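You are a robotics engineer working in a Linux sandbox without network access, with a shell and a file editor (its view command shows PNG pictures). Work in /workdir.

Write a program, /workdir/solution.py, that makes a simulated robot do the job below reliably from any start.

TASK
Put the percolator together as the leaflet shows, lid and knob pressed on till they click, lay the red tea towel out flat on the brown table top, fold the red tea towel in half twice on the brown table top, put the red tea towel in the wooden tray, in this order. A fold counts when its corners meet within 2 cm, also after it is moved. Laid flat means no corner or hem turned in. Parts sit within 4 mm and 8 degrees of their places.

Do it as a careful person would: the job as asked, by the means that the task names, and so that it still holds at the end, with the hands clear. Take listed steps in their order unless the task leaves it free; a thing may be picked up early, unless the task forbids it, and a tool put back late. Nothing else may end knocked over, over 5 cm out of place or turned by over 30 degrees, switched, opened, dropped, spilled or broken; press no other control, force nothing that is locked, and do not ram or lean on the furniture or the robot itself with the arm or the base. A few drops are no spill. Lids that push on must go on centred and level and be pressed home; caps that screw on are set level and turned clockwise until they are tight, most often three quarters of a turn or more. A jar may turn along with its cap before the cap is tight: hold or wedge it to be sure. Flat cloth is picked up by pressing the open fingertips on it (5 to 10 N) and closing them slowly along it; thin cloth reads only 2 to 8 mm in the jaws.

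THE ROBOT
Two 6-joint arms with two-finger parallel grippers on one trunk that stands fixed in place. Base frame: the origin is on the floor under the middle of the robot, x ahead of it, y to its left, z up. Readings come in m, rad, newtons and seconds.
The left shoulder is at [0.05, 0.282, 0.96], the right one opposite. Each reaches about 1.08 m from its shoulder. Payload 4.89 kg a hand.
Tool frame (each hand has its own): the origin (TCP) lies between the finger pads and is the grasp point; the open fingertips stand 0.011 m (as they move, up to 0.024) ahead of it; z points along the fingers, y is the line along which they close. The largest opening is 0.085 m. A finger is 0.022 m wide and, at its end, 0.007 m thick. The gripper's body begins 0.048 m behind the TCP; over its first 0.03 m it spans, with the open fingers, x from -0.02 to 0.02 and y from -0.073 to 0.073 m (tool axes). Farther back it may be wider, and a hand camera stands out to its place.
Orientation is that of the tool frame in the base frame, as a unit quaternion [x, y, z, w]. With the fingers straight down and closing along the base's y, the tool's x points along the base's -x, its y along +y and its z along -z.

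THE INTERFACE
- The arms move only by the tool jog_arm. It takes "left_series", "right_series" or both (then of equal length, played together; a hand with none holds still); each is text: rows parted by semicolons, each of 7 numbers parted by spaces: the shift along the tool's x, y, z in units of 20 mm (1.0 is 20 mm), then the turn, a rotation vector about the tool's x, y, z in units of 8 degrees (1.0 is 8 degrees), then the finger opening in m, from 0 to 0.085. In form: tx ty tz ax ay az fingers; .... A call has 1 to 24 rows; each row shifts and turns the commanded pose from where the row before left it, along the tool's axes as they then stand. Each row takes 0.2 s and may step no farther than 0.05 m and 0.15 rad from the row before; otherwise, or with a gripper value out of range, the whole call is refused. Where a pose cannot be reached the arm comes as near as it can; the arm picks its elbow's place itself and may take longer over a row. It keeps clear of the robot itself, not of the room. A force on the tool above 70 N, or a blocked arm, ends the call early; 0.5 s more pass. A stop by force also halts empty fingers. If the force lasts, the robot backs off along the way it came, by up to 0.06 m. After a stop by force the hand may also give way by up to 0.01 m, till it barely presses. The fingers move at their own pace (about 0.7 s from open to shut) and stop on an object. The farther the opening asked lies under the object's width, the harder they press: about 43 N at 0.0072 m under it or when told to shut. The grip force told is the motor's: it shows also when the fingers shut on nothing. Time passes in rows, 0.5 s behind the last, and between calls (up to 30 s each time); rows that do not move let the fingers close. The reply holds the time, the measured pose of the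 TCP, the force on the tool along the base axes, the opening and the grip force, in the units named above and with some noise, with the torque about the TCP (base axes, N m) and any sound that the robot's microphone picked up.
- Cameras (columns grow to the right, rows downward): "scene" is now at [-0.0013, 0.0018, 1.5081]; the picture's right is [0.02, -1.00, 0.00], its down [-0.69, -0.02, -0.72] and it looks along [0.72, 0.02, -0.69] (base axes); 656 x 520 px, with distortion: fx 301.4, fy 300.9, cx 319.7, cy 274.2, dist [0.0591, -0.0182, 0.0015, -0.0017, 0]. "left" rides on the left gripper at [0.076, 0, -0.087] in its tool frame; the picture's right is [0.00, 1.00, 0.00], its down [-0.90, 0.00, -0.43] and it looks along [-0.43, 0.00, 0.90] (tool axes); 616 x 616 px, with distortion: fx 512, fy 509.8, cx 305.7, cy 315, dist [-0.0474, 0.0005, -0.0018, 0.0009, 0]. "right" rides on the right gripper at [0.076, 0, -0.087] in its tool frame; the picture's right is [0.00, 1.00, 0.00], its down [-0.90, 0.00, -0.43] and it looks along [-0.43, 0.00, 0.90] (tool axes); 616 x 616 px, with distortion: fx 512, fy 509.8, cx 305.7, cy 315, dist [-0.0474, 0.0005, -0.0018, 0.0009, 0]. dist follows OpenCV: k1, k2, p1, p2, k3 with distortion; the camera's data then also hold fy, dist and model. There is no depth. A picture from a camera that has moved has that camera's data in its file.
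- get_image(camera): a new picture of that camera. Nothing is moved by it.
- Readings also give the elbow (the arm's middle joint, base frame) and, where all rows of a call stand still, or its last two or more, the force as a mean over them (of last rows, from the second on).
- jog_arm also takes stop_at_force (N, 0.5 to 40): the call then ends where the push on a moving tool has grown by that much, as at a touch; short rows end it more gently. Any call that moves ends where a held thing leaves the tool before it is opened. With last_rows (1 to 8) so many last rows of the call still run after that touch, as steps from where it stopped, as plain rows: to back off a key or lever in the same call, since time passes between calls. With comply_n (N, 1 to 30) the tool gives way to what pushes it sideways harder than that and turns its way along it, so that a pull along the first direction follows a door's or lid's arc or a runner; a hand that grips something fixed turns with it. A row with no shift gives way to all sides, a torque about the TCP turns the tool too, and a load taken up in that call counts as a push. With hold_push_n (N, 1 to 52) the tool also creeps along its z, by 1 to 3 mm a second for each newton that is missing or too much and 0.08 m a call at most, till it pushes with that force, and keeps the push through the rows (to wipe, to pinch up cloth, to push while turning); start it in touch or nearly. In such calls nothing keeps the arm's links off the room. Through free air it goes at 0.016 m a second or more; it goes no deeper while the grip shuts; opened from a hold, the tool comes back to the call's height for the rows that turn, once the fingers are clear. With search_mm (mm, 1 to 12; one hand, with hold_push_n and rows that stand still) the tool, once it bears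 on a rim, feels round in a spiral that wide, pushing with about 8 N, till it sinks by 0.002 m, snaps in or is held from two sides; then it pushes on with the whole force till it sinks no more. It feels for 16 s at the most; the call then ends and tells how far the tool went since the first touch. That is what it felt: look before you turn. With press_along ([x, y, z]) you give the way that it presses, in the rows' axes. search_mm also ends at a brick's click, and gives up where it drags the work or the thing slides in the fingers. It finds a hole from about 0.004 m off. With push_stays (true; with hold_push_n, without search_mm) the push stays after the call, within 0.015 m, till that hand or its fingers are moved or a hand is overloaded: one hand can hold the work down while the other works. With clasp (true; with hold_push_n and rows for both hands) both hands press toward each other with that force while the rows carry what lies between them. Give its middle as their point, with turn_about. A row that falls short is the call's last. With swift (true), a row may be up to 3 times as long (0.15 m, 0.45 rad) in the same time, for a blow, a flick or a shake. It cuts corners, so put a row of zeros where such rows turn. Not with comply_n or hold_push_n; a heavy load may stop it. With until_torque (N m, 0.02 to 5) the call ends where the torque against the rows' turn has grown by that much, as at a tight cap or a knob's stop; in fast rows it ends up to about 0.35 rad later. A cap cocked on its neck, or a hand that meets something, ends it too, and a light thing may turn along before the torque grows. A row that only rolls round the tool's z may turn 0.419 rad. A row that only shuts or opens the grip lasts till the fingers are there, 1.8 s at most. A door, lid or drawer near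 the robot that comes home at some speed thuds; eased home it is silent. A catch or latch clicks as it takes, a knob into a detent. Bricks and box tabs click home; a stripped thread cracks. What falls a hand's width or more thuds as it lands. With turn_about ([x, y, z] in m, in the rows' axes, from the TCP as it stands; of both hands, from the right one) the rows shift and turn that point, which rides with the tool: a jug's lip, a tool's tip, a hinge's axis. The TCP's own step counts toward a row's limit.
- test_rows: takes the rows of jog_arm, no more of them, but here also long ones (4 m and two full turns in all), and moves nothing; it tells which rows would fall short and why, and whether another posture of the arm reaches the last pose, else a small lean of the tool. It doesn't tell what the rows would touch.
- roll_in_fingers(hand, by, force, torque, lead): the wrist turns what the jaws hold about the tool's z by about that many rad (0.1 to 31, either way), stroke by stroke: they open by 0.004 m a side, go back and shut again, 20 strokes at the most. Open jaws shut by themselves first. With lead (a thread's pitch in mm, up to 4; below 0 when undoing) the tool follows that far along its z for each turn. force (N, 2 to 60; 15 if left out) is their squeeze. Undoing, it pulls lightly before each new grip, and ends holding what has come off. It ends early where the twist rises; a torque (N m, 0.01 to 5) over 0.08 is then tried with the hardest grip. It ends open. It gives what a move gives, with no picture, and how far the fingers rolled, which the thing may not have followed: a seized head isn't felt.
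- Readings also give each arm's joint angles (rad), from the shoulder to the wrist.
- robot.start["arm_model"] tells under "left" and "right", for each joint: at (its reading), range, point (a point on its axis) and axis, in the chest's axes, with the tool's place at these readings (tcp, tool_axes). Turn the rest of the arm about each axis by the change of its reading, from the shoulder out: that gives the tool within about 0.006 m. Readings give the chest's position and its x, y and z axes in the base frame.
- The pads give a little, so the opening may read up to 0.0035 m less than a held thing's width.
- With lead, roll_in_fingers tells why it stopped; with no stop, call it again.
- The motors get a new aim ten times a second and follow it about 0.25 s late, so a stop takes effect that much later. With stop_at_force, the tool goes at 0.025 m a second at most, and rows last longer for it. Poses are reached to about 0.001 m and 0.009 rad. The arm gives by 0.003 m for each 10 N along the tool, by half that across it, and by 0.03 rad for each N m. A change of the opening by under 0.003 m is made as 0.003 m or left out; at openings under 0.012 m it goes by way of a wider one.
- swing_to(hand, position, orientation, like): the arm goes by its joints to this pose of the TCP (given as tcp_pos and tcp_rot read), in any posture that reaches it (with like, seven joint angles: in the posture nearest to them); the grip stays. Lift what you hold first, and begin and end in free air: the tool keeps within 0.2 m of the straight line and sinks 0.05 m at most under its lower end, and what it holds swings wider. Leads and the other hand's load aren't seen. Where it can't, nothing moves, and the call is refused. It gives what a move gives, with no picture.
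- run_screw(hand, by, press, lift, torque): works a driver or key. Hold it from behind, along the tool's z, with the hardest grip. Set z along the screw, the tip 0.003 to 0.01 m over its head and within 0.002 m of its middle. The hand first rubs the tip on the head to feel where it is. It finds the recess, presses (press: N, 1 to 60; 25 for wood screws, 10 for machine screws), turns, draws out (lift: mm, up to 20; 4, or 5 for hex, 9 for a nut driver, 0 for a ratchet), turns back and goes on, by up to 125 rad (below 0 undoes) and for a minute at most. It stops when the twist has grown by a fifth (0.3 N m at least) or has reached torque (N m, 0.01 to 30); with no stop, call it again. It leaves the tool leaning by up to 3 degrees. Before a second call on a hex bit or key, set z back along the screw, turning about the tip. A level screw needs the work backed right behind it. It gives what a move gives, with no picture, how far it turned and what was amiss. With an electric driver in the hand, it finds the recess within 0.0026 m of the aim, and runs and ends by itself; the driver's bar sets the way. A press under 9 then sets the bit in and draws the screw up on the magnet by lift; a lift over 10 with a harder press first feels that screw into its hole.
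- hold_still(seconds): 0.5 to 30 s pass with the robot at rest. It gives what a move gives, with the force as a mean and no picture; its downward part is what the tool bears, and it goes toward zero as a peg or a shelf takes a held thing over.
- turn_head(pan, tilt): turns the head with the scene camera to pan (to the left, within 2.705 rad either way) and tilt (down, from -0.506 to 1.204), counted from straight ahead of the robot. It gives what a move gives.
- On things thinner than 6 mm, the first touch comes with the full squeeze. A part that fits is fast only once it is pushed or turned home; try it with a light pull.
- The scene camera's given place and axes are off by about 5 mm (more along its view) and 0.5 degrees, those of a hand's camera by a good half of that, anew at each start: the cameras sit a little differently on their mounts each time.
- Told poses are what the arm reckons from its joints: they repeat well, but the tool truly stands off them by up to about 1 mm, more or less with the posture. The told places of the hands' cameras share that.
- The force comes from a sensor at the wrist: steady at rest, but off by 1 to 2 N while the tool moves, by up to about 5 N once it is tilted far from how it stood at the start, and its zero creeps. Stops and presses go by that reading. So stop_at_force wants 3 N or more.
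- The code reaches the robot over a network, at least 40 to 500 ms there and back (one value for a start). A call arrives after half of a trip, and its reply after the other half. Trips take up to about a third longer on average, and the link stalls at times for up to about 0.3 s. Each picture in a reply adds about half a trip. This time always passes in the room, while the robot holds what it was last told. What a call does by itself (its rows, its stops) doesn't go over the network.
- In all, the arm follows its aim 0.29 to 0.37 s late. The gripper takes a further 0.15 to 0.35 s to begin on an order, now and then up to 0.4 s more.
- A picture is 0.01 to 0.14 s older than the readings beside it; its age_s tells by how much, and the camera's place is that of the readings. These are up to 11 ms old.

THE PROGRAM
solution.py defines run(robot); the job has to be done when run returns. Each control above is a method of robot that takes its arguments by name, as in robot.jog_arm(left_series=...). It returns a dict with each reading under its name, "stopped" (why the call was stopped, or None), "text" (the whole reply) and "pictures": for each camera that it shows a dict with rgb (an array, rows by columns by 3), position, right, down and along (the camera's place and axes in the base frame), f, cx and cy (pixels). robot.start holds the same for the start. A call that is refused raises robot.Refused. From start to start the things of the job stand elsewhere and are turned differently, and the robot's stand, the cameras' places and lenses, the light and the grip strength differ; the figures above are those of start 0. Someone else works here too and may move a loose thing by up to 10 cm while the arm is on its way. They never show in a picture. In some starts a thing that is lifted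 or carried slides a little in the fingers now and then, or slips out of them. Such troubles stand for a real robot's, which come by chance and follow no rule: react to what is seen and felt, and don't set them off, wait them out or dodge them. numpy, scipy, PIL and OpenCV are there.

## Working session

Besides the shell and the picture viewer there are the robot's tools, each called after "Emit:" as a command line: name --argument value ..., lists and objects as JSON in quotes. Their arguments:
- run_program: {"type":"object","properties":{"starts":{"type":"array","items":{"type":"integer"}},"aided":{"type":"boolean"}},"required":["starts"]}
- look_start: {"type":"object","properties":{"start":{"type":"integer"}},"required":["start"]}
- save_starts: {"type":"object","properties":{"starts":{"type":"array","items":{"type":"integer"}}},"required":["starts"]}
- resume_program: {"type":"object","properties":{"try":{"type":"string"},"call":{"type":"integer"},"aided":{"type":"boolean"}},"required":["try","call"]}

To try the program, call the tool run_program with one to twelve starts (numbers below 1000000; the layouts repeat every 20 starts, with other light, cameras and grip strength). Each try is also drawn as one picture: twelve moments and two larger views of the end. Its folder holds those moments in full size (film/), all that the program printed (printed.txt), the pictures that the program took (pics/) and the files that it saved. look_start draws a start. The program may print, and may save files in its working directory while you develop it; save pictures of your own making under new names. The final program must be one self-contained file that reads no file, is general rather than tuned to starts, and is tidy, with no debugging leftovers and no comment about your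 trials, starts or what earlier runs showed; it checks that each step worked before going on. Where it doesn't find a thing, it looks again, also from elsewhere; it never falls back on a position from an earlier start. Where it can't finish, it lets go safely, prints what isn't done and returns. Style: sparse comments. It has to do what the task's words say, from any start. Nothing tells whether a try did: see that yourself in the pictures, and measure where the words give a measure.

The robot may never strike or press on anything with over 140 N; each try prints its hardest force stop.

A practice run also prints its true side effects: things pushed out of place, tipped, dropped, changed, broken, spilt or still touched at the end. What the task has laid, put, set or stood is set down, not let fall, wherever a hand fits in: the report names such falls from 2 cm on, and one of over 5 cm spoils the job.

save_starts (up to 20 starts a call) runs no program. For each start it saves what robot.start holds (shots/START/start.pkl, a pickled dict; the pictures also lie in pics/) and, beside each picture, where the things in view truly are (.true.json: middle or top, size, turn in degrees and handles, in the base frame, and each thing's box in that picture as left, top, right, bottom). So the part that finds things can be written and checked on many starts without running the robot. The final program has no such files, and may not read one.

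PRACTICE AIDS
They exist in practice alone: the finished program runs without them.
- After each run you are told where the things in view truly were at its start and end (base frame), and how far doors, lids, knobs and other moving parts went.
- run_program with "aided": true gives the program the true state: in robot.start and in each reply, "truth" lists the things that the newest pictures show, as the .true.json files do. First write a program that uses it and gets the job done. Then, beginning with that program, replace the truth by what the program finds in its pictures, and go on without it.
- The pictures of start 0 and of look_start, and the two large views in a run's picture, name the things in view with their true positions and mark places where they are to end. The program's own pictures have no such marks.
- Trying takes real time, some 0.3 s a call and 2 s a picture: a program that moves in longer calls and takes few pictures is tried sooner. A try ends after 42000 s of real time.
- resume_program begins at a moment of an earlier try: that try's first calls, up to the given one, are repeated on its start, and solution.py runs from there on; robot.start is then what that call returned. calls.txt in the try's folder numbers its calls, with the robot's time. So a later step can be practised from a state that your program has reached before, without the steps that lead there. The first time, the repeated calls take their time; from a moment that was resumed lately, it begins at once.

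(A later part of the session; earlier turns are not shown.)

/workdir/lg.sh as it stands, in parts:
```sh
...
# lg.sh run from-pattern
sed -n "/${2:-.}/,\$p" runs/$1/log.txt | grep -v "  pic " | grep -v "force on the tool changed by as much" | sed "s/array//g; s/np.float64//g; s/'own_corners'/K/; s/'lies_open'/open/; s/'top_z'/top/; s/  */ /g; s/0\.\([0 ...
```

Emit:
run_program --starts '[270,275,277,260,261,264,268,273]' --aided true

```text
start 270: the program ran to its end; ended at 272 s after 124 calls; force stops 0; side effects: none; picture: runs/060_start270/film.png
truly, at the start (base frame, m): percolator pot middle [0.887, -0.207, 0.802], turned -3.0 degrees; pump stem middle [0.816, -0.076, 0.798], turned 41.0 degrees; grounds basket middle [0.921, -0.438, 0.759], turned 163.0 degrees; spreader disc middle [0.681, -0.078, 0.747], turned -161.0 degrees; percolator lid middle [0.679, -0.288, 0.754], turned -84.0 degrees; lid knob middle [0.66, -0.195, 0.753], turned -176.0 degrees; red tea towel middle [0.923, 0.129, 0.759], its own corners [[0.844, 0.139, 0.741], [0.94, 0.171, 0.741], [1.074, 0.174, 0.741], [0.934, -0.001, 0.741]], 27% lying open; brown table top top [0.91, 0.1, 0.74], turned -90.0 degrees; wooden tray inside top [0.936, 0.412, 0.744], turned -119.0 degrees
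truly, at the end (base frame, m): percolator pot middle [0.887, -0.207, 0.802], turned -3.0 degrees; pump stem middle [0.816, -0.076, 0.798], turned 41.0 degrees; grounds basket middle [0.921, -0.438, 0.759], turned 163.0 degrees; spreader disc middle [0.681, -0.078, 0.747], turned -161.0 degrees; percolator lid middle [0.679, -0.288, 0.754], turned -84.0 degrees; lid knob middle [0.67, -0.42, 0.753], turned -21.0 degrees; red tea towel middle [0.923, 0.129, 0.759], its own corners [[0.844, 0.139, 0.741], [0.94, 0.171, 0.741], [1.074, 0.174, 0.741], [0.934, -0.001, 0.741]], 27% lying open; brown table top top [0.91, 0.1, 0.74], turned -90.0 degrees; wooden tray inside top [0.936, 0.412, 0.744], turned -119.0 degrees
Done. knob {'centre': [0.67, -0.42, 0.753], 'tilt': 0, 'foot_top_z': [0.74, 0.766]}

start 275: the program ran to its end; ended at 207 s after 112 calls; force stops 0; side effects: none; picture: runs/060_start275/film.png
truly, at the start (base frame, m): percolator pot middle [0.802, -0.204, 0.802], turned 174.0 degrees; pump stem middle [0.657, 0.053, 0.798], turned -151.0 degrees; grounds basket middle [0.888, -0.45, 0.759], turned -70.0 degrees; spreader disc middle [0.685, -0.053, 0.747], turned 28.0 degrees; percolator lid middle [0.725, -0.394, 0.754], turned 33.0 degrees; lid knob middle [0.671, -0.207, 0.753], turned -172.0 degrees; red tea towel middle [0.901, 0.158, 0.759], its own corners [[0.801, 0.152, 0.741], [0.894, 0.202, 0.741], [1.053, 0.233, 0.741], [0.909, 0.085, 0.741]], 28% lying open; brown table top top [0.91, 0.1, 0.74], turned -90.0 degrees; wooden tray inside top [0.802, 0.432, 0.744], turned -86.0 degrees
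truly, at the end (base frame, m): percolator pot middle [0.802, -0.204, 0.802], turned 174.0 degrees; pump stem middle [0.657, 0.053, 0.798], turned -151.0 degrees; grounds basket middle [0.888, -0.45, 0.759], turned -70.0 degrees; spreader disc middle [0.685, -0.053, 0.747], turned 28.0 degrees; percolator lid middle [0.725, -0.394, 0.754], turned 33.0 degrees; lid knob middle [0.669, -0.27, 0.753], turned -126.0 degrees; red tea towel middle [0.901, 0.158, 0.759], its own corners [[0.801, 0.152, 0.741], [0.894, 0.202, 0.741], [1.053, 0.233, 0.741], [0.909, 0.085, 0.741]], 28% lying open; brown table top top [0.91, 0.1, 0.74], turned -90.0 degrees; wooden tray inside top [0.802, 0.432, 0.744], turned -86.0 degrees
Done. knob {'centre': [0.669, -0.27, 0.753], 'tilt': 0, 'foot_top_z': [0.74, 0.766]}

start 277: the program ran to its end; ended at 213 s after 111 calls; force stops 0; side effects: none; picture: runs/060_start277/film.png
truly, at the start (base frame, m): percolator pot middle [0.894, -0.135, 0.802], turned -147.0 degrees; pump stem middle [0.918, -0.358, 0.798], turned 56.0 degrees; grounds basket middle [0.71, -0.087, 0.759], turned -144.0 degrees; spreader disc middle [0.736, -0.246, 0.747], turned -51.0 degrees; percolator lid middle [0.677, -0.37, 0.754], turned 42.0 degrees; lid knob middle [0.899, -0.291, 0.753], turned -2.0 degrees; red tea towel middle [0.909, 0.109, 0.757], its own corners [[0.831, 0.133, 0.741], [0.924, 0.156, 0.741], [1.052, 0.149, 0.741], [0.969, -0.046, 0.741]], 30% lying open; brown table top top [0.91, 0.1, 0.74], turned -90.0 degrees; wooden tray inside top [0.823, 0.402, 0.744], turned -91.0 degrees
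truly, at the end (base frame, m): percolator pot middle [0.894, -0.135, 0.802], turned -147.0 degrees; pump stem middle [0.918, -0.358, 0.798], turned 56.0 degrees; grounds basket middle [0.71, -0.087, 0.759], turned -144.0 degrees; spreader disc middle [0.736, -0.246, 0.747], turned -51.0 degrees; percolator lid middle [0.677, -0.37, 0.754], turned 42.0 degrees; lid knob middle [0.67, -0.18, 0.753], turned 143.0 degrees; red tea towel middle [0.909, 0.109, 0.757], its own corners [[0.831, 0.133, 0.741], [0.924, 0.156, 0.741], [1.052, 0.149, 0.741], [0.969, -0.046, 0.741]], 30% lying open; brown table top top [0.91, 0.1, 0.74], turned -90.0 degrees; wooden tray inside top [0.823, 0.402, 0.744], turned -91.0 degrees
Done. knob {'centre': [0.67, -0.18, 0.753], 'tilt': 0, 'foot_top_z': [0.74, 0.766]}

start 260: the program ran to its end; ended at 215 s after 114 calls; force stops 0; side effects: none; picture: runs/060_start260/film.png
truly, at the start (base frame, m): percolator pot middle [0.918, -0.2, 0.802], turned 0.0 degrees; pump stem middle [0.712, -0.254, 0.798], turned -54.0 degrees; grounds basket middle [0.946, -0.402, 0.759], turned -149.0 degrees; spreader disc middle [0.659, -0.014, 0.747], turned -9.0 degrees; percolator lid middle [0.713, -0.374, 0.754], turned 22.0 degrees; lid knob middle [0.924, -0.32, 0.753], turned 26.0 degrees; red tea towel middle [0.885, 0.067, 0.759], its own corners [[0.805, 0.096, 0.741], [0.902, 0.114, 0.743], [1.059, 0.069, 0.741], [0.885, -0.024, 0.741]], 28% lying open; brown table top top [0.91, 0.1, 0.74], turned -90.0 degrees; wooden tray inside top [0.839, 0.455, 0.744], turned -89.0 degrees; wooden tray middle [0.839, 0.455, 0.755], turned -89.0 degrees
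truly, at the end (base frame, m): percolator pot middle [0.918, -0.2, 0.802], turned 0.0 degrees; pump stem middle [0.712, -0.254, 0.798], turned -54.0 degrees; grounds basket middle [0.946, -0.402, 0.759], turned -149.0 degrees; spreader disc middle [0.659, -0.014, 0.747], turned -9.0 degrees; percolator lid middle [0.713, -0.374, 0.754], turned 22.0 degrees; lid knob middle [0.672, -0.15, 0.753], turned -76.0 degrees; red tea towel middle [0.885, 0.067, 0.759], its own corners [[0.805, 0.096, 0.741], [0.902, 0.114, 0.743], [1.059, 0.069, 0.741], [0.885, -0.024, 0.741]], 28% lying open; brown table top top [0.91, 0.1, 0.74], turned -90.0 degrees; wooden tray inside top [0.839, 0.455, 0.744], turned -89.0 degrees
Done. knob {'centre': [0.672, -0.15, 0.753], 'tilt': 0, 'foot_top_z': [0.74, 0.766]}

start 261: the program ran to its end; ended at 221 s after 103 calls; force stops 0; side effects: none; picture: runs/060_start261/film.png
truly, at the start (base frame, m): percolator pot middle [0.89, -0.154, 0.802], turned 15.0 degrees; pump stem middle [0.679, -0.368, 0.798], turned 80.0 degrees; grounds basket middle [0.731, -0.15, 0.759], turned -109.0 degrees; spreader disc middle [0.725, -0.057, 0.747], turned 97.0 degrees; percolator lid middle [0.926, -0.351, 0.754], turned 108.0 degrees; lid knob middle [0.683, -0.253, 0.753], turned 30.0 degrees; red tea towel middle [0.915, 0.123, 0.758], its own corners [[0.814, 0.126, 0.741], [0.916, 0.17, 0.741], [1.091, 0.172, 0.741], [0.908, 0.026, 0.741]], 29% lying open; brown table top top [0.91, 0.1, 0.74], turned -90.0 degrees; wooden tray inside top [0.926, 0.482, 0.744], turned -87.0 degrees; wooden tray middle [0.926, 0.482, 0.755], turned -87.0 degrees
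truly, at the end (base frame, m): percolator pot middle [0.89, -0.154, 0.802], turned 15.0 degrees; pump stem middle [0.679, -0.368, 0.798], turned 80.0 degrees; grounds basket middle [0.731, -0.15, 0.759], turned -109.0 degrees; spreader disc middle [0.725, -0.057, 0.747], turned 97.0 degrees; percolator lid middle [0.926, -0.351, 0.754], turned 108.0 degrees; lid knob middle [0.67, -0.242, 0.753], turned -19.0 degrees; red tea towel middle [0.915, 0.123, 0.758], its own corners [[0.814, 0.126, 0.741], [0.916, 0.17, 0.741], [1.091, 0.172, 0.741], [0.908, 0.026, 0.741]], 29% lying open; brown table top top [0.91, 0.1, 0.74], turned -90.0 degrees; wooden tray inside top [0.926, 0.482, 0.744], turned -87.0 degrees
Done. knob {'centre': [0.67, -0.242, 0.753], 'tilt': 0, 'foot_top_z': [0.74, 0.766]}

start 264: the program ran to its end; ended at 232 s after 113 calls; force stops 0; side effects: none; picture: runs/060_start264/film.png
truly, at the start (base frame, m): percolator pot middle [0.918, -0.2, 0.802], turned 0.0 degrees; pump stem middle [0.782, -0.187, 0.798], turned 70.0 degrees; grounds basket middle [0.681, -0.153, 0.759], turned -124.0 degrees; spreader disc middle [0.783, -0.071, 0.747], turned 100.0 degrees; percolator lid middle [0.924, -0.329, 0.754], turned -103.0 degrees; lid knob middle [0.689, -0.059, 0.753], turned 56.0 degrees; red tea towel middle [0.903, 0.127, 0.761], its own corners [[0.816, 0.131, 0.741], [0.91, 0.17, 0.743], [1.046, 0.158, 0.741], [0.904, 0.023, 0.742]], 24% lying open; brown table top top [0.91, 0.1, 0.74], turned -90.0 degrees
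truly, at the end (base frame, m): percolator pot middle [0.918, -0.2, 0.802], turned 0.0 degrees; pump stem middle [0.782, -0.187, 0.798], turned 70.0 degrees; grounds basket middle [0.681, -0.152, 0.759], turned -124.0 degrees; spreader disc middle [0.783, -0.071, 0.747], turned 100.0 degrees; percolator lid middle [0.924, -0.329, 0.754], turned -103.0 degrees; lid knob middle [0.671, -0.27, 0.753], turned 74.0 degrees; red tea towel middle [0.903, 0.127, 0.761], its own corners [[0.816, 0.131, 0.741], [0.91, 0.17, 0.743], [1.046, 0.158, 0.741], [0.904, 0.023, 0.742]], 24% lying open; brown table top top [0.91, 0.1, 0.74], turned -90.0 degrees; wooden tray inside top [0.914, 0.404, 0.744], turned -111.0 degrees
Done. knob {'centre': [0.671, -0.27, 0.753], 'tilt': 0, 'foot_top_z': [0.74, 0.766]}

start 268: the program ran to its end; ended at 205 s after 106 calls; force stops 0; side effects: none; picture: runs/060_start268/film.png
truly, at the start (base frame, m): percolator pot middle [0.866, -0.246, 0.802], turned -1.0 degrees; pump stem middle [0.714, -0.256, 0.798], turned -77.0 degrees; grounds basket middle [0.877, -0.37, 0.759], turned -123.0 degrees; spreader disc middle [0.79, -0.059, 0.747], turned 1.0 degrees; percolator lid middle [0.699, -0.406, 0.754], turned 78.0 degrees; lid knob middle [0.887, -0.125, 0.753], turned -153.0 degrees; red tea towel middle [0.833, 0.127, 0.758], its own corners [[0.733, 0.104, 0.741], [0.827, 0.166, 0.742], [0.99, 0.211, 0.741], [0.86, 0.016, 0.741]], 31% lying open; wooden tray inside top [0.937, 0.469, 0.744], turned -72.0 degrees
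truly, at the end (base frame, m): percolator pot middle [0.866, -0.246, 0.802], turned -1.0 degrees; pump stem middle [0.714, -0.256, 0.798], turned -77.0 degrees; grounds basket middle [0.877, -0.37, 0.759], turned -123.0 degrees; spreader disc middle [0.79, -0.059, 0.747], turned 1.0 degrees; percolator lid middle [0.699, -0.406, 0.754], turned 78.0 degrees; lid knob middle [0.673, -0.15, 0.753], turned 126.0 degrees; red tea towel middle [0.833, 0.127, 0.758], its own corners [[0.733, 0.104, 0.741], [0.827, 0.166, 0.742], [0.99, 0.211, 0.741], [0.86, 0.016, 0.741]], 31% lying open; wooden tray inside top [0.937, 0.469, 0.744], turned -72.0 degrees
Done. knob {'centre': [0.673, -0.15, 0.753], 'tilt': 0, 'foot_top_z': [0.74, 0.766]}

start 273: the program ran to its end; ended at 255 s after 111 calls; force stops 0; side effects: none; picture: runs/060_start273/film.png
truly, at the start (base frame, m): percolator pot middle [0.844, -0.103, 0.802], turned -6.0 degrees; pump stem middle [0.876, 0.006, 0.798], turned 115.0 degrees; grounds basket middle [0.672, -0.21, 0.759], turned -80.0 degrees; spreader disc middle [0.84, -0.289, 0.747], turned -16.0 degrees; percolator lid middle [0.677, -0.072, 0.754], turned 78.0 degrees; lid knob middle [0.695, -0.29, 0.753], turned -128.0 degrees; red tea towel middle [0.938, 0.18, 0.758], its own corners [[0.842, 0.189, 0.741], [0.946, 0.221, 0.741], [1.087, 0.255, 0.741], [0.928, 0.081, 0.741]], 31% lying open; brown table top top [0.91, 0.2, 0.74], turned -90.0 degrees; wooden tray inside top [0.823, 0.461, 0.744], turned -115.0 degrees
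truly, at the end (base frame, m): percolator pot middle [0.844, -0.103, 0.802], turned -6.0 degrees; pump stem middle [0.876, 0.006, 0.798], turned 115.0 degrees; grounds basket middle [0.672, -0.21, 0.759], turned -80.0 degrees; spreader disc middle [0.84, -0.289, 0.747], turned -16.0 degrees; percolator lid middle [0.677, -0.072, 0.754], turned 78.0 degrees; lid knob middle [0.671, -0.33, 0.753], turned -74.0 degrees; red tea towel middle [0.938, 0.18, 0.758], its own corners [[0.842, 0.189, 0.741], [0.946, 0.221, 0.741], [1.087, 0.255, 0.741], [0.928, 0.081, 0.741]], 31% lying open; brown table top top [0.91, 0.2, 0.74], turned -90.0 degrees; wooden tray inside top [0.823, 0.461, 0.744], turned -115.0 degrees
Done. knob {'centre': [0.671, -0.33, 0.753], 'tilt': 0, 'foot_top_z': [0.74, 0.766]}
```

```bash
cd /workdir && cp clean_v2.py solution.py; for d in runs/060_start*; do echo == $d; grep "fallen?\|examine\|mouth\|!!\|STOP" $d/log.txt | grep -v "as much as was asked" | sed "s/, 'foot_top_z.*//; s/np.float64//g" | cut -c1-150; done
```

```text
== runs/060_start260
 13.1 fallen? [ 0.925  -0.3206  0.74  ] [-0.  0.  1.] 0.97
 19.1 examine knob [ 0.9244 -0.3211  0.7405] [-0.0228  0.0238  0.9995] 2 0.84 {'centre': [0.924, -0.32, 0.753], 'tilt': 0
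 19.1 mouth 0.0
 62.2 fallen? [ 0.6507 -0.1698  0.7589] [0.7377 0.6751 0.0008] 0.8
 68.5 examine knob [ 0.6689 -0.1516  0.7571] [-0.6575 -0.7471 -0.0977] 96 0.65 {'centre': [0.661, -0.16, 0.754], 'tilt': 90
 68.5 examine knob [ 0.6698 -0.1521  0.7562] [-0.7311 -0.6823  0.0008] 90 0.8 {'centre': [0.661, -0.16, 0.754], 'tilt': 90
 73.2 mouth 0.91
110.9 fallen? [ 0.6775 -0.1484  0.7476] [-0.2378 -0.0616  0.9694] 0.88
117.0 examine knob [ 0.672  -0.1509  0.7429] [-0.0293  0.0091  0.9995] 2 0.9 {'centre': [0.671, -0.149, 0.753], 'tilt': 180
117.0 mouth 0.87
158.5 fallen? [ 0.6501 -0.1704  0.7551] [0.7258 0.6879 0.0008] 0.75
164.9 examine knob [ 0.6678 -0.1509  0.758 ] [-0.6463 -0.7491 -0.1454] 98 0.58 {'centre': [0.658, -0.161, 0.755], 'tilt': 90
164.9 examine knob [ 0.6504 -0.1703  0.7572] [0.6732 0.7394 0.0008] 90 0.84 {'centre': [0.658, -0.161, 0.755], 'tilt': 90
169.8 mouth 0.35
208.2 fallen? [ 0.6787 -0.151   0.7456] [-0.2411 -0.0144  0.9704] 1.0
214.4 examine knob [ 0.6735 -0.1505  0.7417] [-0.0594 -0.031   0.9978] 4 0.78 {'centre': [0.672, -0.15, 0.753], 'tilt': 0
214.4 mouth 0.0
== runs/060_start261
  5.8 fallen? [ 0.6849 -0.2526  0.7401] [-0.  0.  1.] 0.98
 13.5 examine knob [ 0.6833 -0.2519  0.7403] [-0.0162 -0.0153  0.9998] 1 0.76 {'centre': [0.683, -0.253, 0.753], 'tilt': 0
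 13.5 mouth 0.0
 55.3 fallen? [ 0.6739 -0.2415  0.7555] [-0.0185 -0.9995  0.0252] 0.79
 62.9 examine knob [ 0.6788 -0.2531  0.7486] [-0.4976 -0.1033  0.8612] 31 0.48 {'centre': [0.672, -0.254, 0.755], 'tilt': 90
 62.9 examine knob [ 0.6718 -0.2682  0.7579] [0.0082 1.     0.0008] 90 0.84 {'centre': [0.672, -0.254, 0.755], 'tilt': 90
 69.5 mouth 0.74
109.7 fallen? [ 0.6761 -0.2385  0.7401] [-0.  0.  1.] 0.97
117.2 examine knob [ 0.6767 -0.2382  0.7434] [-0.0833 -0.0094  0.9965] 5 0.78 {'centre': [0.674, -0.239, 0.753], 'tilt': 180
117.2 mouth 0.7
156.5 fallen? [ 0.6809 -0.2677  0.7584] [-0.0743  0.9972  0.0008] 0.61
164.0 examine knob [ 0.6851 -0.2557  0.7473] [-0.4586  0.0835  0.8847] 28 0.46 {'centre': [0.68, -0.256, 0.755], 'tilt': 92
164.0 examine knob [ 0.6811 -0.2675  0.7551] [0.037  0.9993 0.0008] 90 0.92 {'centre': [0.68, -0.256, 0.755], 'tilt': 92
170.7 mouth 0.35
213.5 fallen? [ 0.6715 -0.2416  0.7401] [-0. -0.  1.] 0.97
220.8 examine knob [ 0.6702 -0.2419  0.7412] [-0.0319  0.0164  0.9994] 2 0.79 {'centre': [0.67, -0.242, 0.753], 'tilt': 0
220.8 mouth 0.0
== runs/060_start264
 13.4 fallen? [ 0.6889 -0.0588  0.7401] [-0. -0.  1.] 1.0
 20.5 examine knob [ 0.6885 -0.0585  0.7408] [-0.0447 -0.0064  0.999 ] 3 0.83 {'centre': [0.689, -0.059, 0.753], 'tilt': 0
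 20.5 mouth 0.0
 67.7 fallen? [ 0.6514 -0.2773  0.7575] [ 0.6745 -0.7383  0.0008] 0.84
 74.8 examine knob [ 0.6694 -0.2965  0.755 ] [-0.6703  0.7393 -0.0649] 94 0.7 {'centre': [0.661, -0.288, 0.755], 'tilt': 90
 74.8 examine knob [ 0.65   -0.2771  0.7578] [ 0.6829 -0.7305  0.0008] 90 0.82 {'centre': [0.661, -0.288, 0.755], 'tilt': 90
 80.3 mouth 0.91
122.0 fallen? [ 0.673  -0.2702  0.7401] [-0. -0.  1.] 0.97
129.5 examine knob [ 0.6745 -0.2698  0.7414] [-0.0803 -0.022   0.9965] 5 0.84 {'centre': [0.673, -0.27, 0.753], 'tilt': 180
129.5 mouth 0.96
171.0 fallen? [ 0.6627 -0.3059  0.7572] [-0.7229  0.691   0.0008] 0.68
178.3 examine knob [ 0.663  -0.3073  0.7566] [-0.6668  0.7234 -0.1792] 100 0.48 {'centre': [0.653, -0.297, 0.754], 'tilt': 90
178.3 examine knob [ 0.6631 -0.3066  0.7563] [-0.7354  0.6777  0.0008] 90 0.7 {'centre': [0.653, -0.297, 0.754], 'tilt': 90
183.5 mouth 0.35
224.7 fallen? [ 0.6713 -0.27    0.74  ] [-0.  0.  1.] 0.95
232.0 examine knob [ 0.6704 -0.2692  0.7407] [-0.0323 -0.0225  0.9992] 2 0.8 {'centre': [0.671, -0.27, 0.753], 'tilt': 0
232.0 mouth 0.0
== runs/060_start268
  9.6 fallen? [ 0.8879 -0.1242  0.74  ] [-0.  0.  1.] 1.0
 15.9 examine knob [ 0.8884 -0.1239  0.7413] [-0.0849 -0.0204  0.9962] 5 0.78 {'centre': [0.887, -0.125, 0.753], 'tilt': 0
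 15.9 mouth 0.0
 56.9 fallen? [ 0.6654 -0.1476  0.7551] [-0.0288  0.9996  0.0008] 0.82
 63.4 examine knob [ 0.6686 -0.134   0.7472] [-0.4492 -0.0887  0.889 ] 27 0.41 {'centre': [0.663, -0.134, 0.755], 'tilt': 90
 63.4 examine knob [ 0.6651 -0.148   0.7566] [-0.0868  0.9962  0.0008] 90 0.66 {'centre': [0.663, -0.134, 0.755], 'tilt': 90
 69.5 mouth 0.78
105.9 fallen? [ 0.6787 -0.1496  0.7463] [-0.243   0.0046  0.97  ] 1.0
112.3 examine knob [ 0.6743 -0.1493  0.7416] [-0.0707  0.0283  0.9971] 4 0.85 {'centre': [0.672, -0.149, 0.753], 'tilt': 180
112.3 mouth 0.7
149.7 fallen? [ 0.6734 -0.1453  0.7578] [0.0037 0.9999 0.01  ] 0.86
156.1 examine knob [ 0.6783 -0.1331  0.7482] [-0.4521  0.0916  0.8873] 27 0.38 {'centre': [0.674, -0.134, 0.755], 'tilt': 90
156.1 examine knob [ 0.6744 -0.1455  0.7582] [-0.051   0.9987  0.0008] 90 0.77 {'centre': [0.674, -0.134, 0.755], 'tilt': 90
162.2 mouth 0.26
198.9 fallen? [ 0.6788 -0.1496  0.7462] [-0.2281  0.0003  0.9736] 1.0
205.1 examine knob [ 0.6737 -0.1492  0.7411] [-0.048  -0.0041  0.9988] 3 0.86 {'centre': [0.673, -0.15, 0.753], 'tilt': 0
205.1 mouth 0.0
== runs/060_start270
  6.0 fallen? [ 0.6627 -0.1952  0.7458] [-0.1602  0.058   0.9854] 0.93
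 13.5 examine knob [ 0.6601 -0.1937  0.7404] [-0.0239 -0.0045  0.9997] 1 0.85 {'centre': [0.66, -0.195, 0.753], 'tilt': 0
 13.5 mouth 0.0
 61.7 fallen? [ 0.6745 -0.4258  0.7575] [-0.751  -0.6603  0.0008] 0.73
 69.2 examine knob [ 0.674  -0.4249  0.755 ] [-0.6937 -0.7187 -0.0481] 93 0.63 {'centre': [0.665, -0.434, 0.755], 'tilt': 90
 69.2 examine knob [ 0.6539 -0.4427  0.7574] [0.7307 0.6827 0.0008] 90 0.74 {'centre': [0.665, -0.434, 0.755], 'tilt': 90
 74.6 mouth 0.78
117.6 fallen? [ 0.6738 -0.4208  0.7401] [-0.  0.  1.] 0.97
125.3 examine knob [ 0.6748 -0.4207  0.7425] [-0.083  -0.0077  0.9965] 5 0.84 {'centre': [0.673, -0.421, 0.753], 'tilt': 180
125.3 mouth 0.7
167.2 fallen? [ 0.6429 -0.4311  0.7589] [0.7107 0.7034 0.0008] 0.8
174.9 examine knob [ 0.6549 -0.4214  0.7436] [-0.2335  0.0245  0.9721] 14 0.41 {'centre': [0.651, -0.423, 0.755], 'tilt': 90
174.9 examine knob [ 0.6421 -0.4293  0.7557] [0.807  0.5906 0.0008] 90 0.7 {'centre': [0.651, -0.423, 0.755], 'tilt': 90
180.2 mouth 0.48
211.5 fallen? [ 0.618  -0.4987  0.755 ] [0.0803 0.9968 0.0008] 0.91
219.2 examine knob [ 0.6214 -0.4865  0.7477] [-0.4041  0.1372  0.9044] 25 0.43 {'centre': [0.618, -0.487, 0.755], 'tilt': 90
219.2 examine knob [ 0.6184 -0.4984  0.755 ] [0.0543 0.9985 0.0008] 90 0.86 {'centre': [0.618, -0.487, 0.755], 'tilt': 90
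226.1 mouth 1.0
263.9 fallen? [ 0.6707 -0.4196  0.7401] [-0.  0.  1.] 0.91
271.3 examine knob [ 0.6695 -0.4193  0.741 ] [-0.023  -0.016   0.9996] 2 0.79 {'centre': [0.67, -0.42, 0.753], 'tilt': 0
271.3 mouth 0.0
== runs/060_start273
 15.4 fallen? [ 0.6952 -0.2914  0.7401] [-0. -0.  1.] 1.0
 23.5 examine knob [ 0.6942 -0.2908  0.7407] [-0.0267 -0.0047  0.9996] 2 0.78 {'centre': [0.695, -0.29, 0.753], 'tilt': 0
 23.5 mouth 0.0
 70.8 fallen? [ 0.6471 -0.3458  0.7552] [0.7634 0.6459 0.0008] 0.77
 78.8 examine knob [ 0.6648 -0.3271  0.755 ] [-0.6557 -0.7546 -0.0252] 91 0.49 {'centre': [0.657, -0.335, 0.755], 'tilt': 90
 78.8 examine knob [ 0.6663 -0.3289  0.7551] [-0.7581 -0.6522  0.0008] 90 0.73 {'centre': [0.657, -0.335, 0.755], 'tilt': 90
 84.4 mouth 0.83
129.4 fallen? [ 0.6725 -0.3304  0.7468] [-0.1724 -0.0842  0.9814] 1.0
138.0 examine knob [ 0.6688 -0.3306  0.7438] [-0.0387 -0.0354  0.9986] 3 0.81 {'centre': [0.67, -0.331, 0.753], 'tilt': 180
138.0 mouth 0.91
184.9 fallen? [ 0.6495 -0.35    0.7551] [0.7316 0.6818 0.0008] 0.8
193.3 examine knob [ 0.6674 -0.331   0.7582] [-0.6679 -0.7234 -0.1747] 100 0.57 {'centre': [0.658, -0.341, 0.755], 'tilt': 90
193.3 examine knob [ 0.6502 -0.3507  0.7559] [0.6549 0.7557 0.0008] 90 0.72 {'centre': [0.658, -0.341, 0.755], 'tilt': 90
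199.2 mouth 0.35
245.1 fallen? [ 0.6711 -0.3306  0.7401] [-0. -0.  1.] 0.93
253.7 examine knob [ 0.6697 -0.3303  0.7403] [-0.0164 -0.0007  0.9999] 1 0.74 {'centre': [0.671, -0.33, 0.753], 'tilt': 0
253.7 mouth 0.0
== runs/060_start275
 12.8 fallen? [ 0.6707 -0.2075  0.74  ] [-0.  0.  1.] 0.95
 19.3 examine knob [ 0.6699 -0.2076  0.7405] [-0.0227 -0.0038  0.9997] 1 0.78 {'centre': [0.671, -0.207, 0.753], 'tilt': 0
 19.3 mouth 0.0
 62.2 fallen? [ 0.7251 -0.3014  0.7553] [-0.709   0.7052  0.0008] 1.0
 68.4 examine knob [ 0.7253 -0.3016  0.7556] [-0.6809  0.7294 -0.066 ] 94 0.69 {'centre': [0.717, -0.292, 0.755], 'tilt': 90
 68.4 examine knob [ 0.7262 -0.3008  0.7551] [-0.7045  0.7097  0.0008] 90 0.97 {'centre': [0.717, -0.292, 0.755], 'tilt': 90
 73.2 mouth 0.96
109.3 fallen? [ 0.6717 -0.2709  0.7401] [ 0. -0.  1.] 0.97
115.9 examine knob [ 0.6718 -0.2701  0.7411] [-0.0343 -0.0141  0.9993] 2 0.88 {'centre': [0.671, -0.27, 0.753], 'tilt': 180
115.9 mouth 1.0
153.1 fallen? [ 0.7104 -0.2846  0.7545] [ 0.6471 -0.7116  0.2736] 0.75
159.4 examine knob [ 0.7278 -0.3029  0.7567] [-0.6697  0.7258 -0.1574] 99 0.59 {'centre': [0.718, -0.291, 0.755], 'tilt': 90
159.4 examine knob [ 0.7287 -0.3023  0.7551] [-0.7299  0.6836  0.0008] 90 0.81 {'centre': [0.718, -0.291, 0.755], 'tilt': 90
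164.2 mouth 0.48
200.4 fallen? [ 0.6691 -0.2706  0.74  ] [-0. -0.  1.] 0.97
206.8 examine knob [ 0.6688 -0.2708  0.7405] [-0.0336 -0.006   0.9994] 2 0.8 {'centre': [0.669, -0.27, 0.753], 'tilt': 0
206.8 mouth 0.0
== runs/060_start277
  7.0 fallen? [ 0.9006 -0.2918  0.7401] [-0.  0.  1.] 1.0
 13.2 examine knob [ 0.8992 -0.2913  0.7409] [-0.0229  0.001   0.9997] 1 0.79 {'centre': [0.899, -0.291, 0.753], 'tilt': 0
 13.2 mouth 0.0
 63.2 fallen? [ 0.6685 -0.1778  0.7572] [-0.6818  0.7315  0.0008] 0.82
 69.5 examine knob [ 0.6687 -0.1782  0.7552] [-0.6678  0.7417 -0.0627] 94 0.72 {'centre': [0.659, -0.169, 0.755], 'tilt': 90
 69.5 examine knob [ 0.669  -0.1778  0.7552] [-0.723   0.6908  0.0008] 90 0.97 {'centre': [0.659, -0.169, 0.755], 'tilt': 90
 74.4 mouth 1.0
112.2 fallen? [ 0.6759 -0.1814  0.7445] [-0.2043  0.0472  0.9778] 1.0
118.6 examine knob [ 0.671  -0.1802  0.7436] [-0.0448  0.0075  0.999 ] 3 0.89 {'centre': [0.67, -0.18, 0.753], 'tilt': 180
118.6 mouth 0.91
156.6 fallen? [ 0.6498 -0.1609  0.7573] [ 0.7346 -0.6785  0.0008] 0.82
162.9 examine knob [ 0.6687 -0.1795  0.7566] [-0.6728  0.7233 -0.1555] 99 0.64 {'centre': [0.658, -0.169, 0.755], 'tilt': 90
162.9 examine knob [ 0.6499 -0.16    0.7575] [ 0.6678 -0.7443  0.0008] 90 0.81 {'centre': [0.658, -0.169, 0.755], 'tilt': 90
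168.0 mouth 0.3
206.3 fallen? [ 0.6716 -0.1803  0.7401] [-0.  0.  1.] 0.97
212.7 examine knob [ 0.6719 -0.1801  0.7412] [-0.0721 -0.0006  0.9974] 4 0.83 {'centre': [0.67, -0.18, 0.753], 'tilt': 0
212.7 mouth 0.0
```

```bash
cd /workdir && ls && cat build.py && wc -l src/*
```

```text
big.py
build.py
clean_v1.py
clean_v2.py
dev
fake.py
flow.sh
full.sh
last.sh
lg.sh
lib.py
mk.sh
mont.py
pics
pics.py
res.py
res2.py
runs
shots
sl.sh
solution.py
src
src_old10
src_old11
src_old12
src_old13
src_old14
src_old15
src_old16
src_old5
src_old7
src_old8
src_old9
src_v2
start0
sv.py
t1.py
t10.py
t11.py
t12.py
t13.py
t14.py
t15.py
t16.py
t17.py
t18.py
t19.py
t2.py
t20.py
t21.py
t22.py
t23.py
t24.py
t25.py
t26.py
t27.py
t28.py
t29.py
t3.py
t30.py
t31.py
t32.py
t33.py
t34.py
t35.py
t4.py
t40.py
t41.py
t42.py
t43.py
t44.py
t5.py
t50.py
t51.py
t52.py
t53.py
t54.py
t55.py
t56.py
t57.py
t58.py
t59.py
t6.py
t60.py
t61.py
t62.py
t63.py
t64.py
t65.py
t66.py
t67.py
t68.py
t69.py
t7.py
t8.py
t9.py
tp.py
truth47.py
truthlib.py
v
vis.py
# clean build: src/ without the development lines -> solution.py
import ast, glob, re, builtins, sys
text=''.join(open(f).read() for f in sorted(glob.glob('/workdir/src/[a-z]_*.py')))
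text=''.join(l for l in text.splitlines(True) if not re.match(r'\s*(log|SHOT|SCENE)\(',l))
tree=ast.parse(text)
loads=[n.id for n in ast.walk(tree) if isinstance(n,ast.Name) and isinstance(n.ctx,ast.Load)]
attrs=[n.attr for n in ast.walk(tree) if isinstance(n,ast.Attribute) and isinstance(n.ctx,ast.Load)]
stores={n.id for n in ast.walk(tree) if isinstance(n,ast.Name) and not isinstance(n.ctx,ast.Load)}
defs={n.name for n in ast.walk(tree) if isinstance(n,(ast.FunctionDef,ast.ClassDef))}
args={n.arg for n in ast.walk(tree) if isinstance(n,ast.arg)}|{n.name for n in ast.walk(tree) if isinstance(n,ast.ExceptHandler)}
imps={(a.asname or a.name) for n in ast.walk(tree) if isinstance(n,(ast.Import,ast.ImportFrom)) for a in n.names}
print('undefined',set(loads)-stores-defs-args-imps-set(dir(builtins)))
print('unused',{d for d in defs|imps|stores if d not in loads and d not in attrs and d not in('run','__init__','_')})
print('attrs never read',{n.attr for n in ast.walk(tree) if isinstance(n,ast.Attribute) and isinstance(n.ctx,ast.Store)}-set(attrs))
for f in ast.walk(tree):
    if isinstance(f,ast.FunctionDef):
        names=[n for n in ast.walk(f) if isinstance(n,ast.Name)]
        u=({n.id for n in names if isinstance(n.ctx,ast.Store)}|{a.arg for a in f.args.args})-{n.id for n in names if isinstance(n.ctx,ast.Load)}-{'_','self'}
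        if u: print('unused in',f.name,u)
print(len(text.splitlines()),'lines; longest',max(map(len,text.splitlines())))
open(sys.argv[1] if len(sys.argv)>1 else '/workdir/solution.py','w').write(text)
   104 src/a_geo.py
   137 src/b_eye.py
   178 src/c_parts.py
   135 src/d_rig.py
   447 src/e_pot.py
   329 src/f_cloth.py
   264 src/g_towel.py
   396 src/h_job.py
    24 src/z_run.py
  2014 total
```

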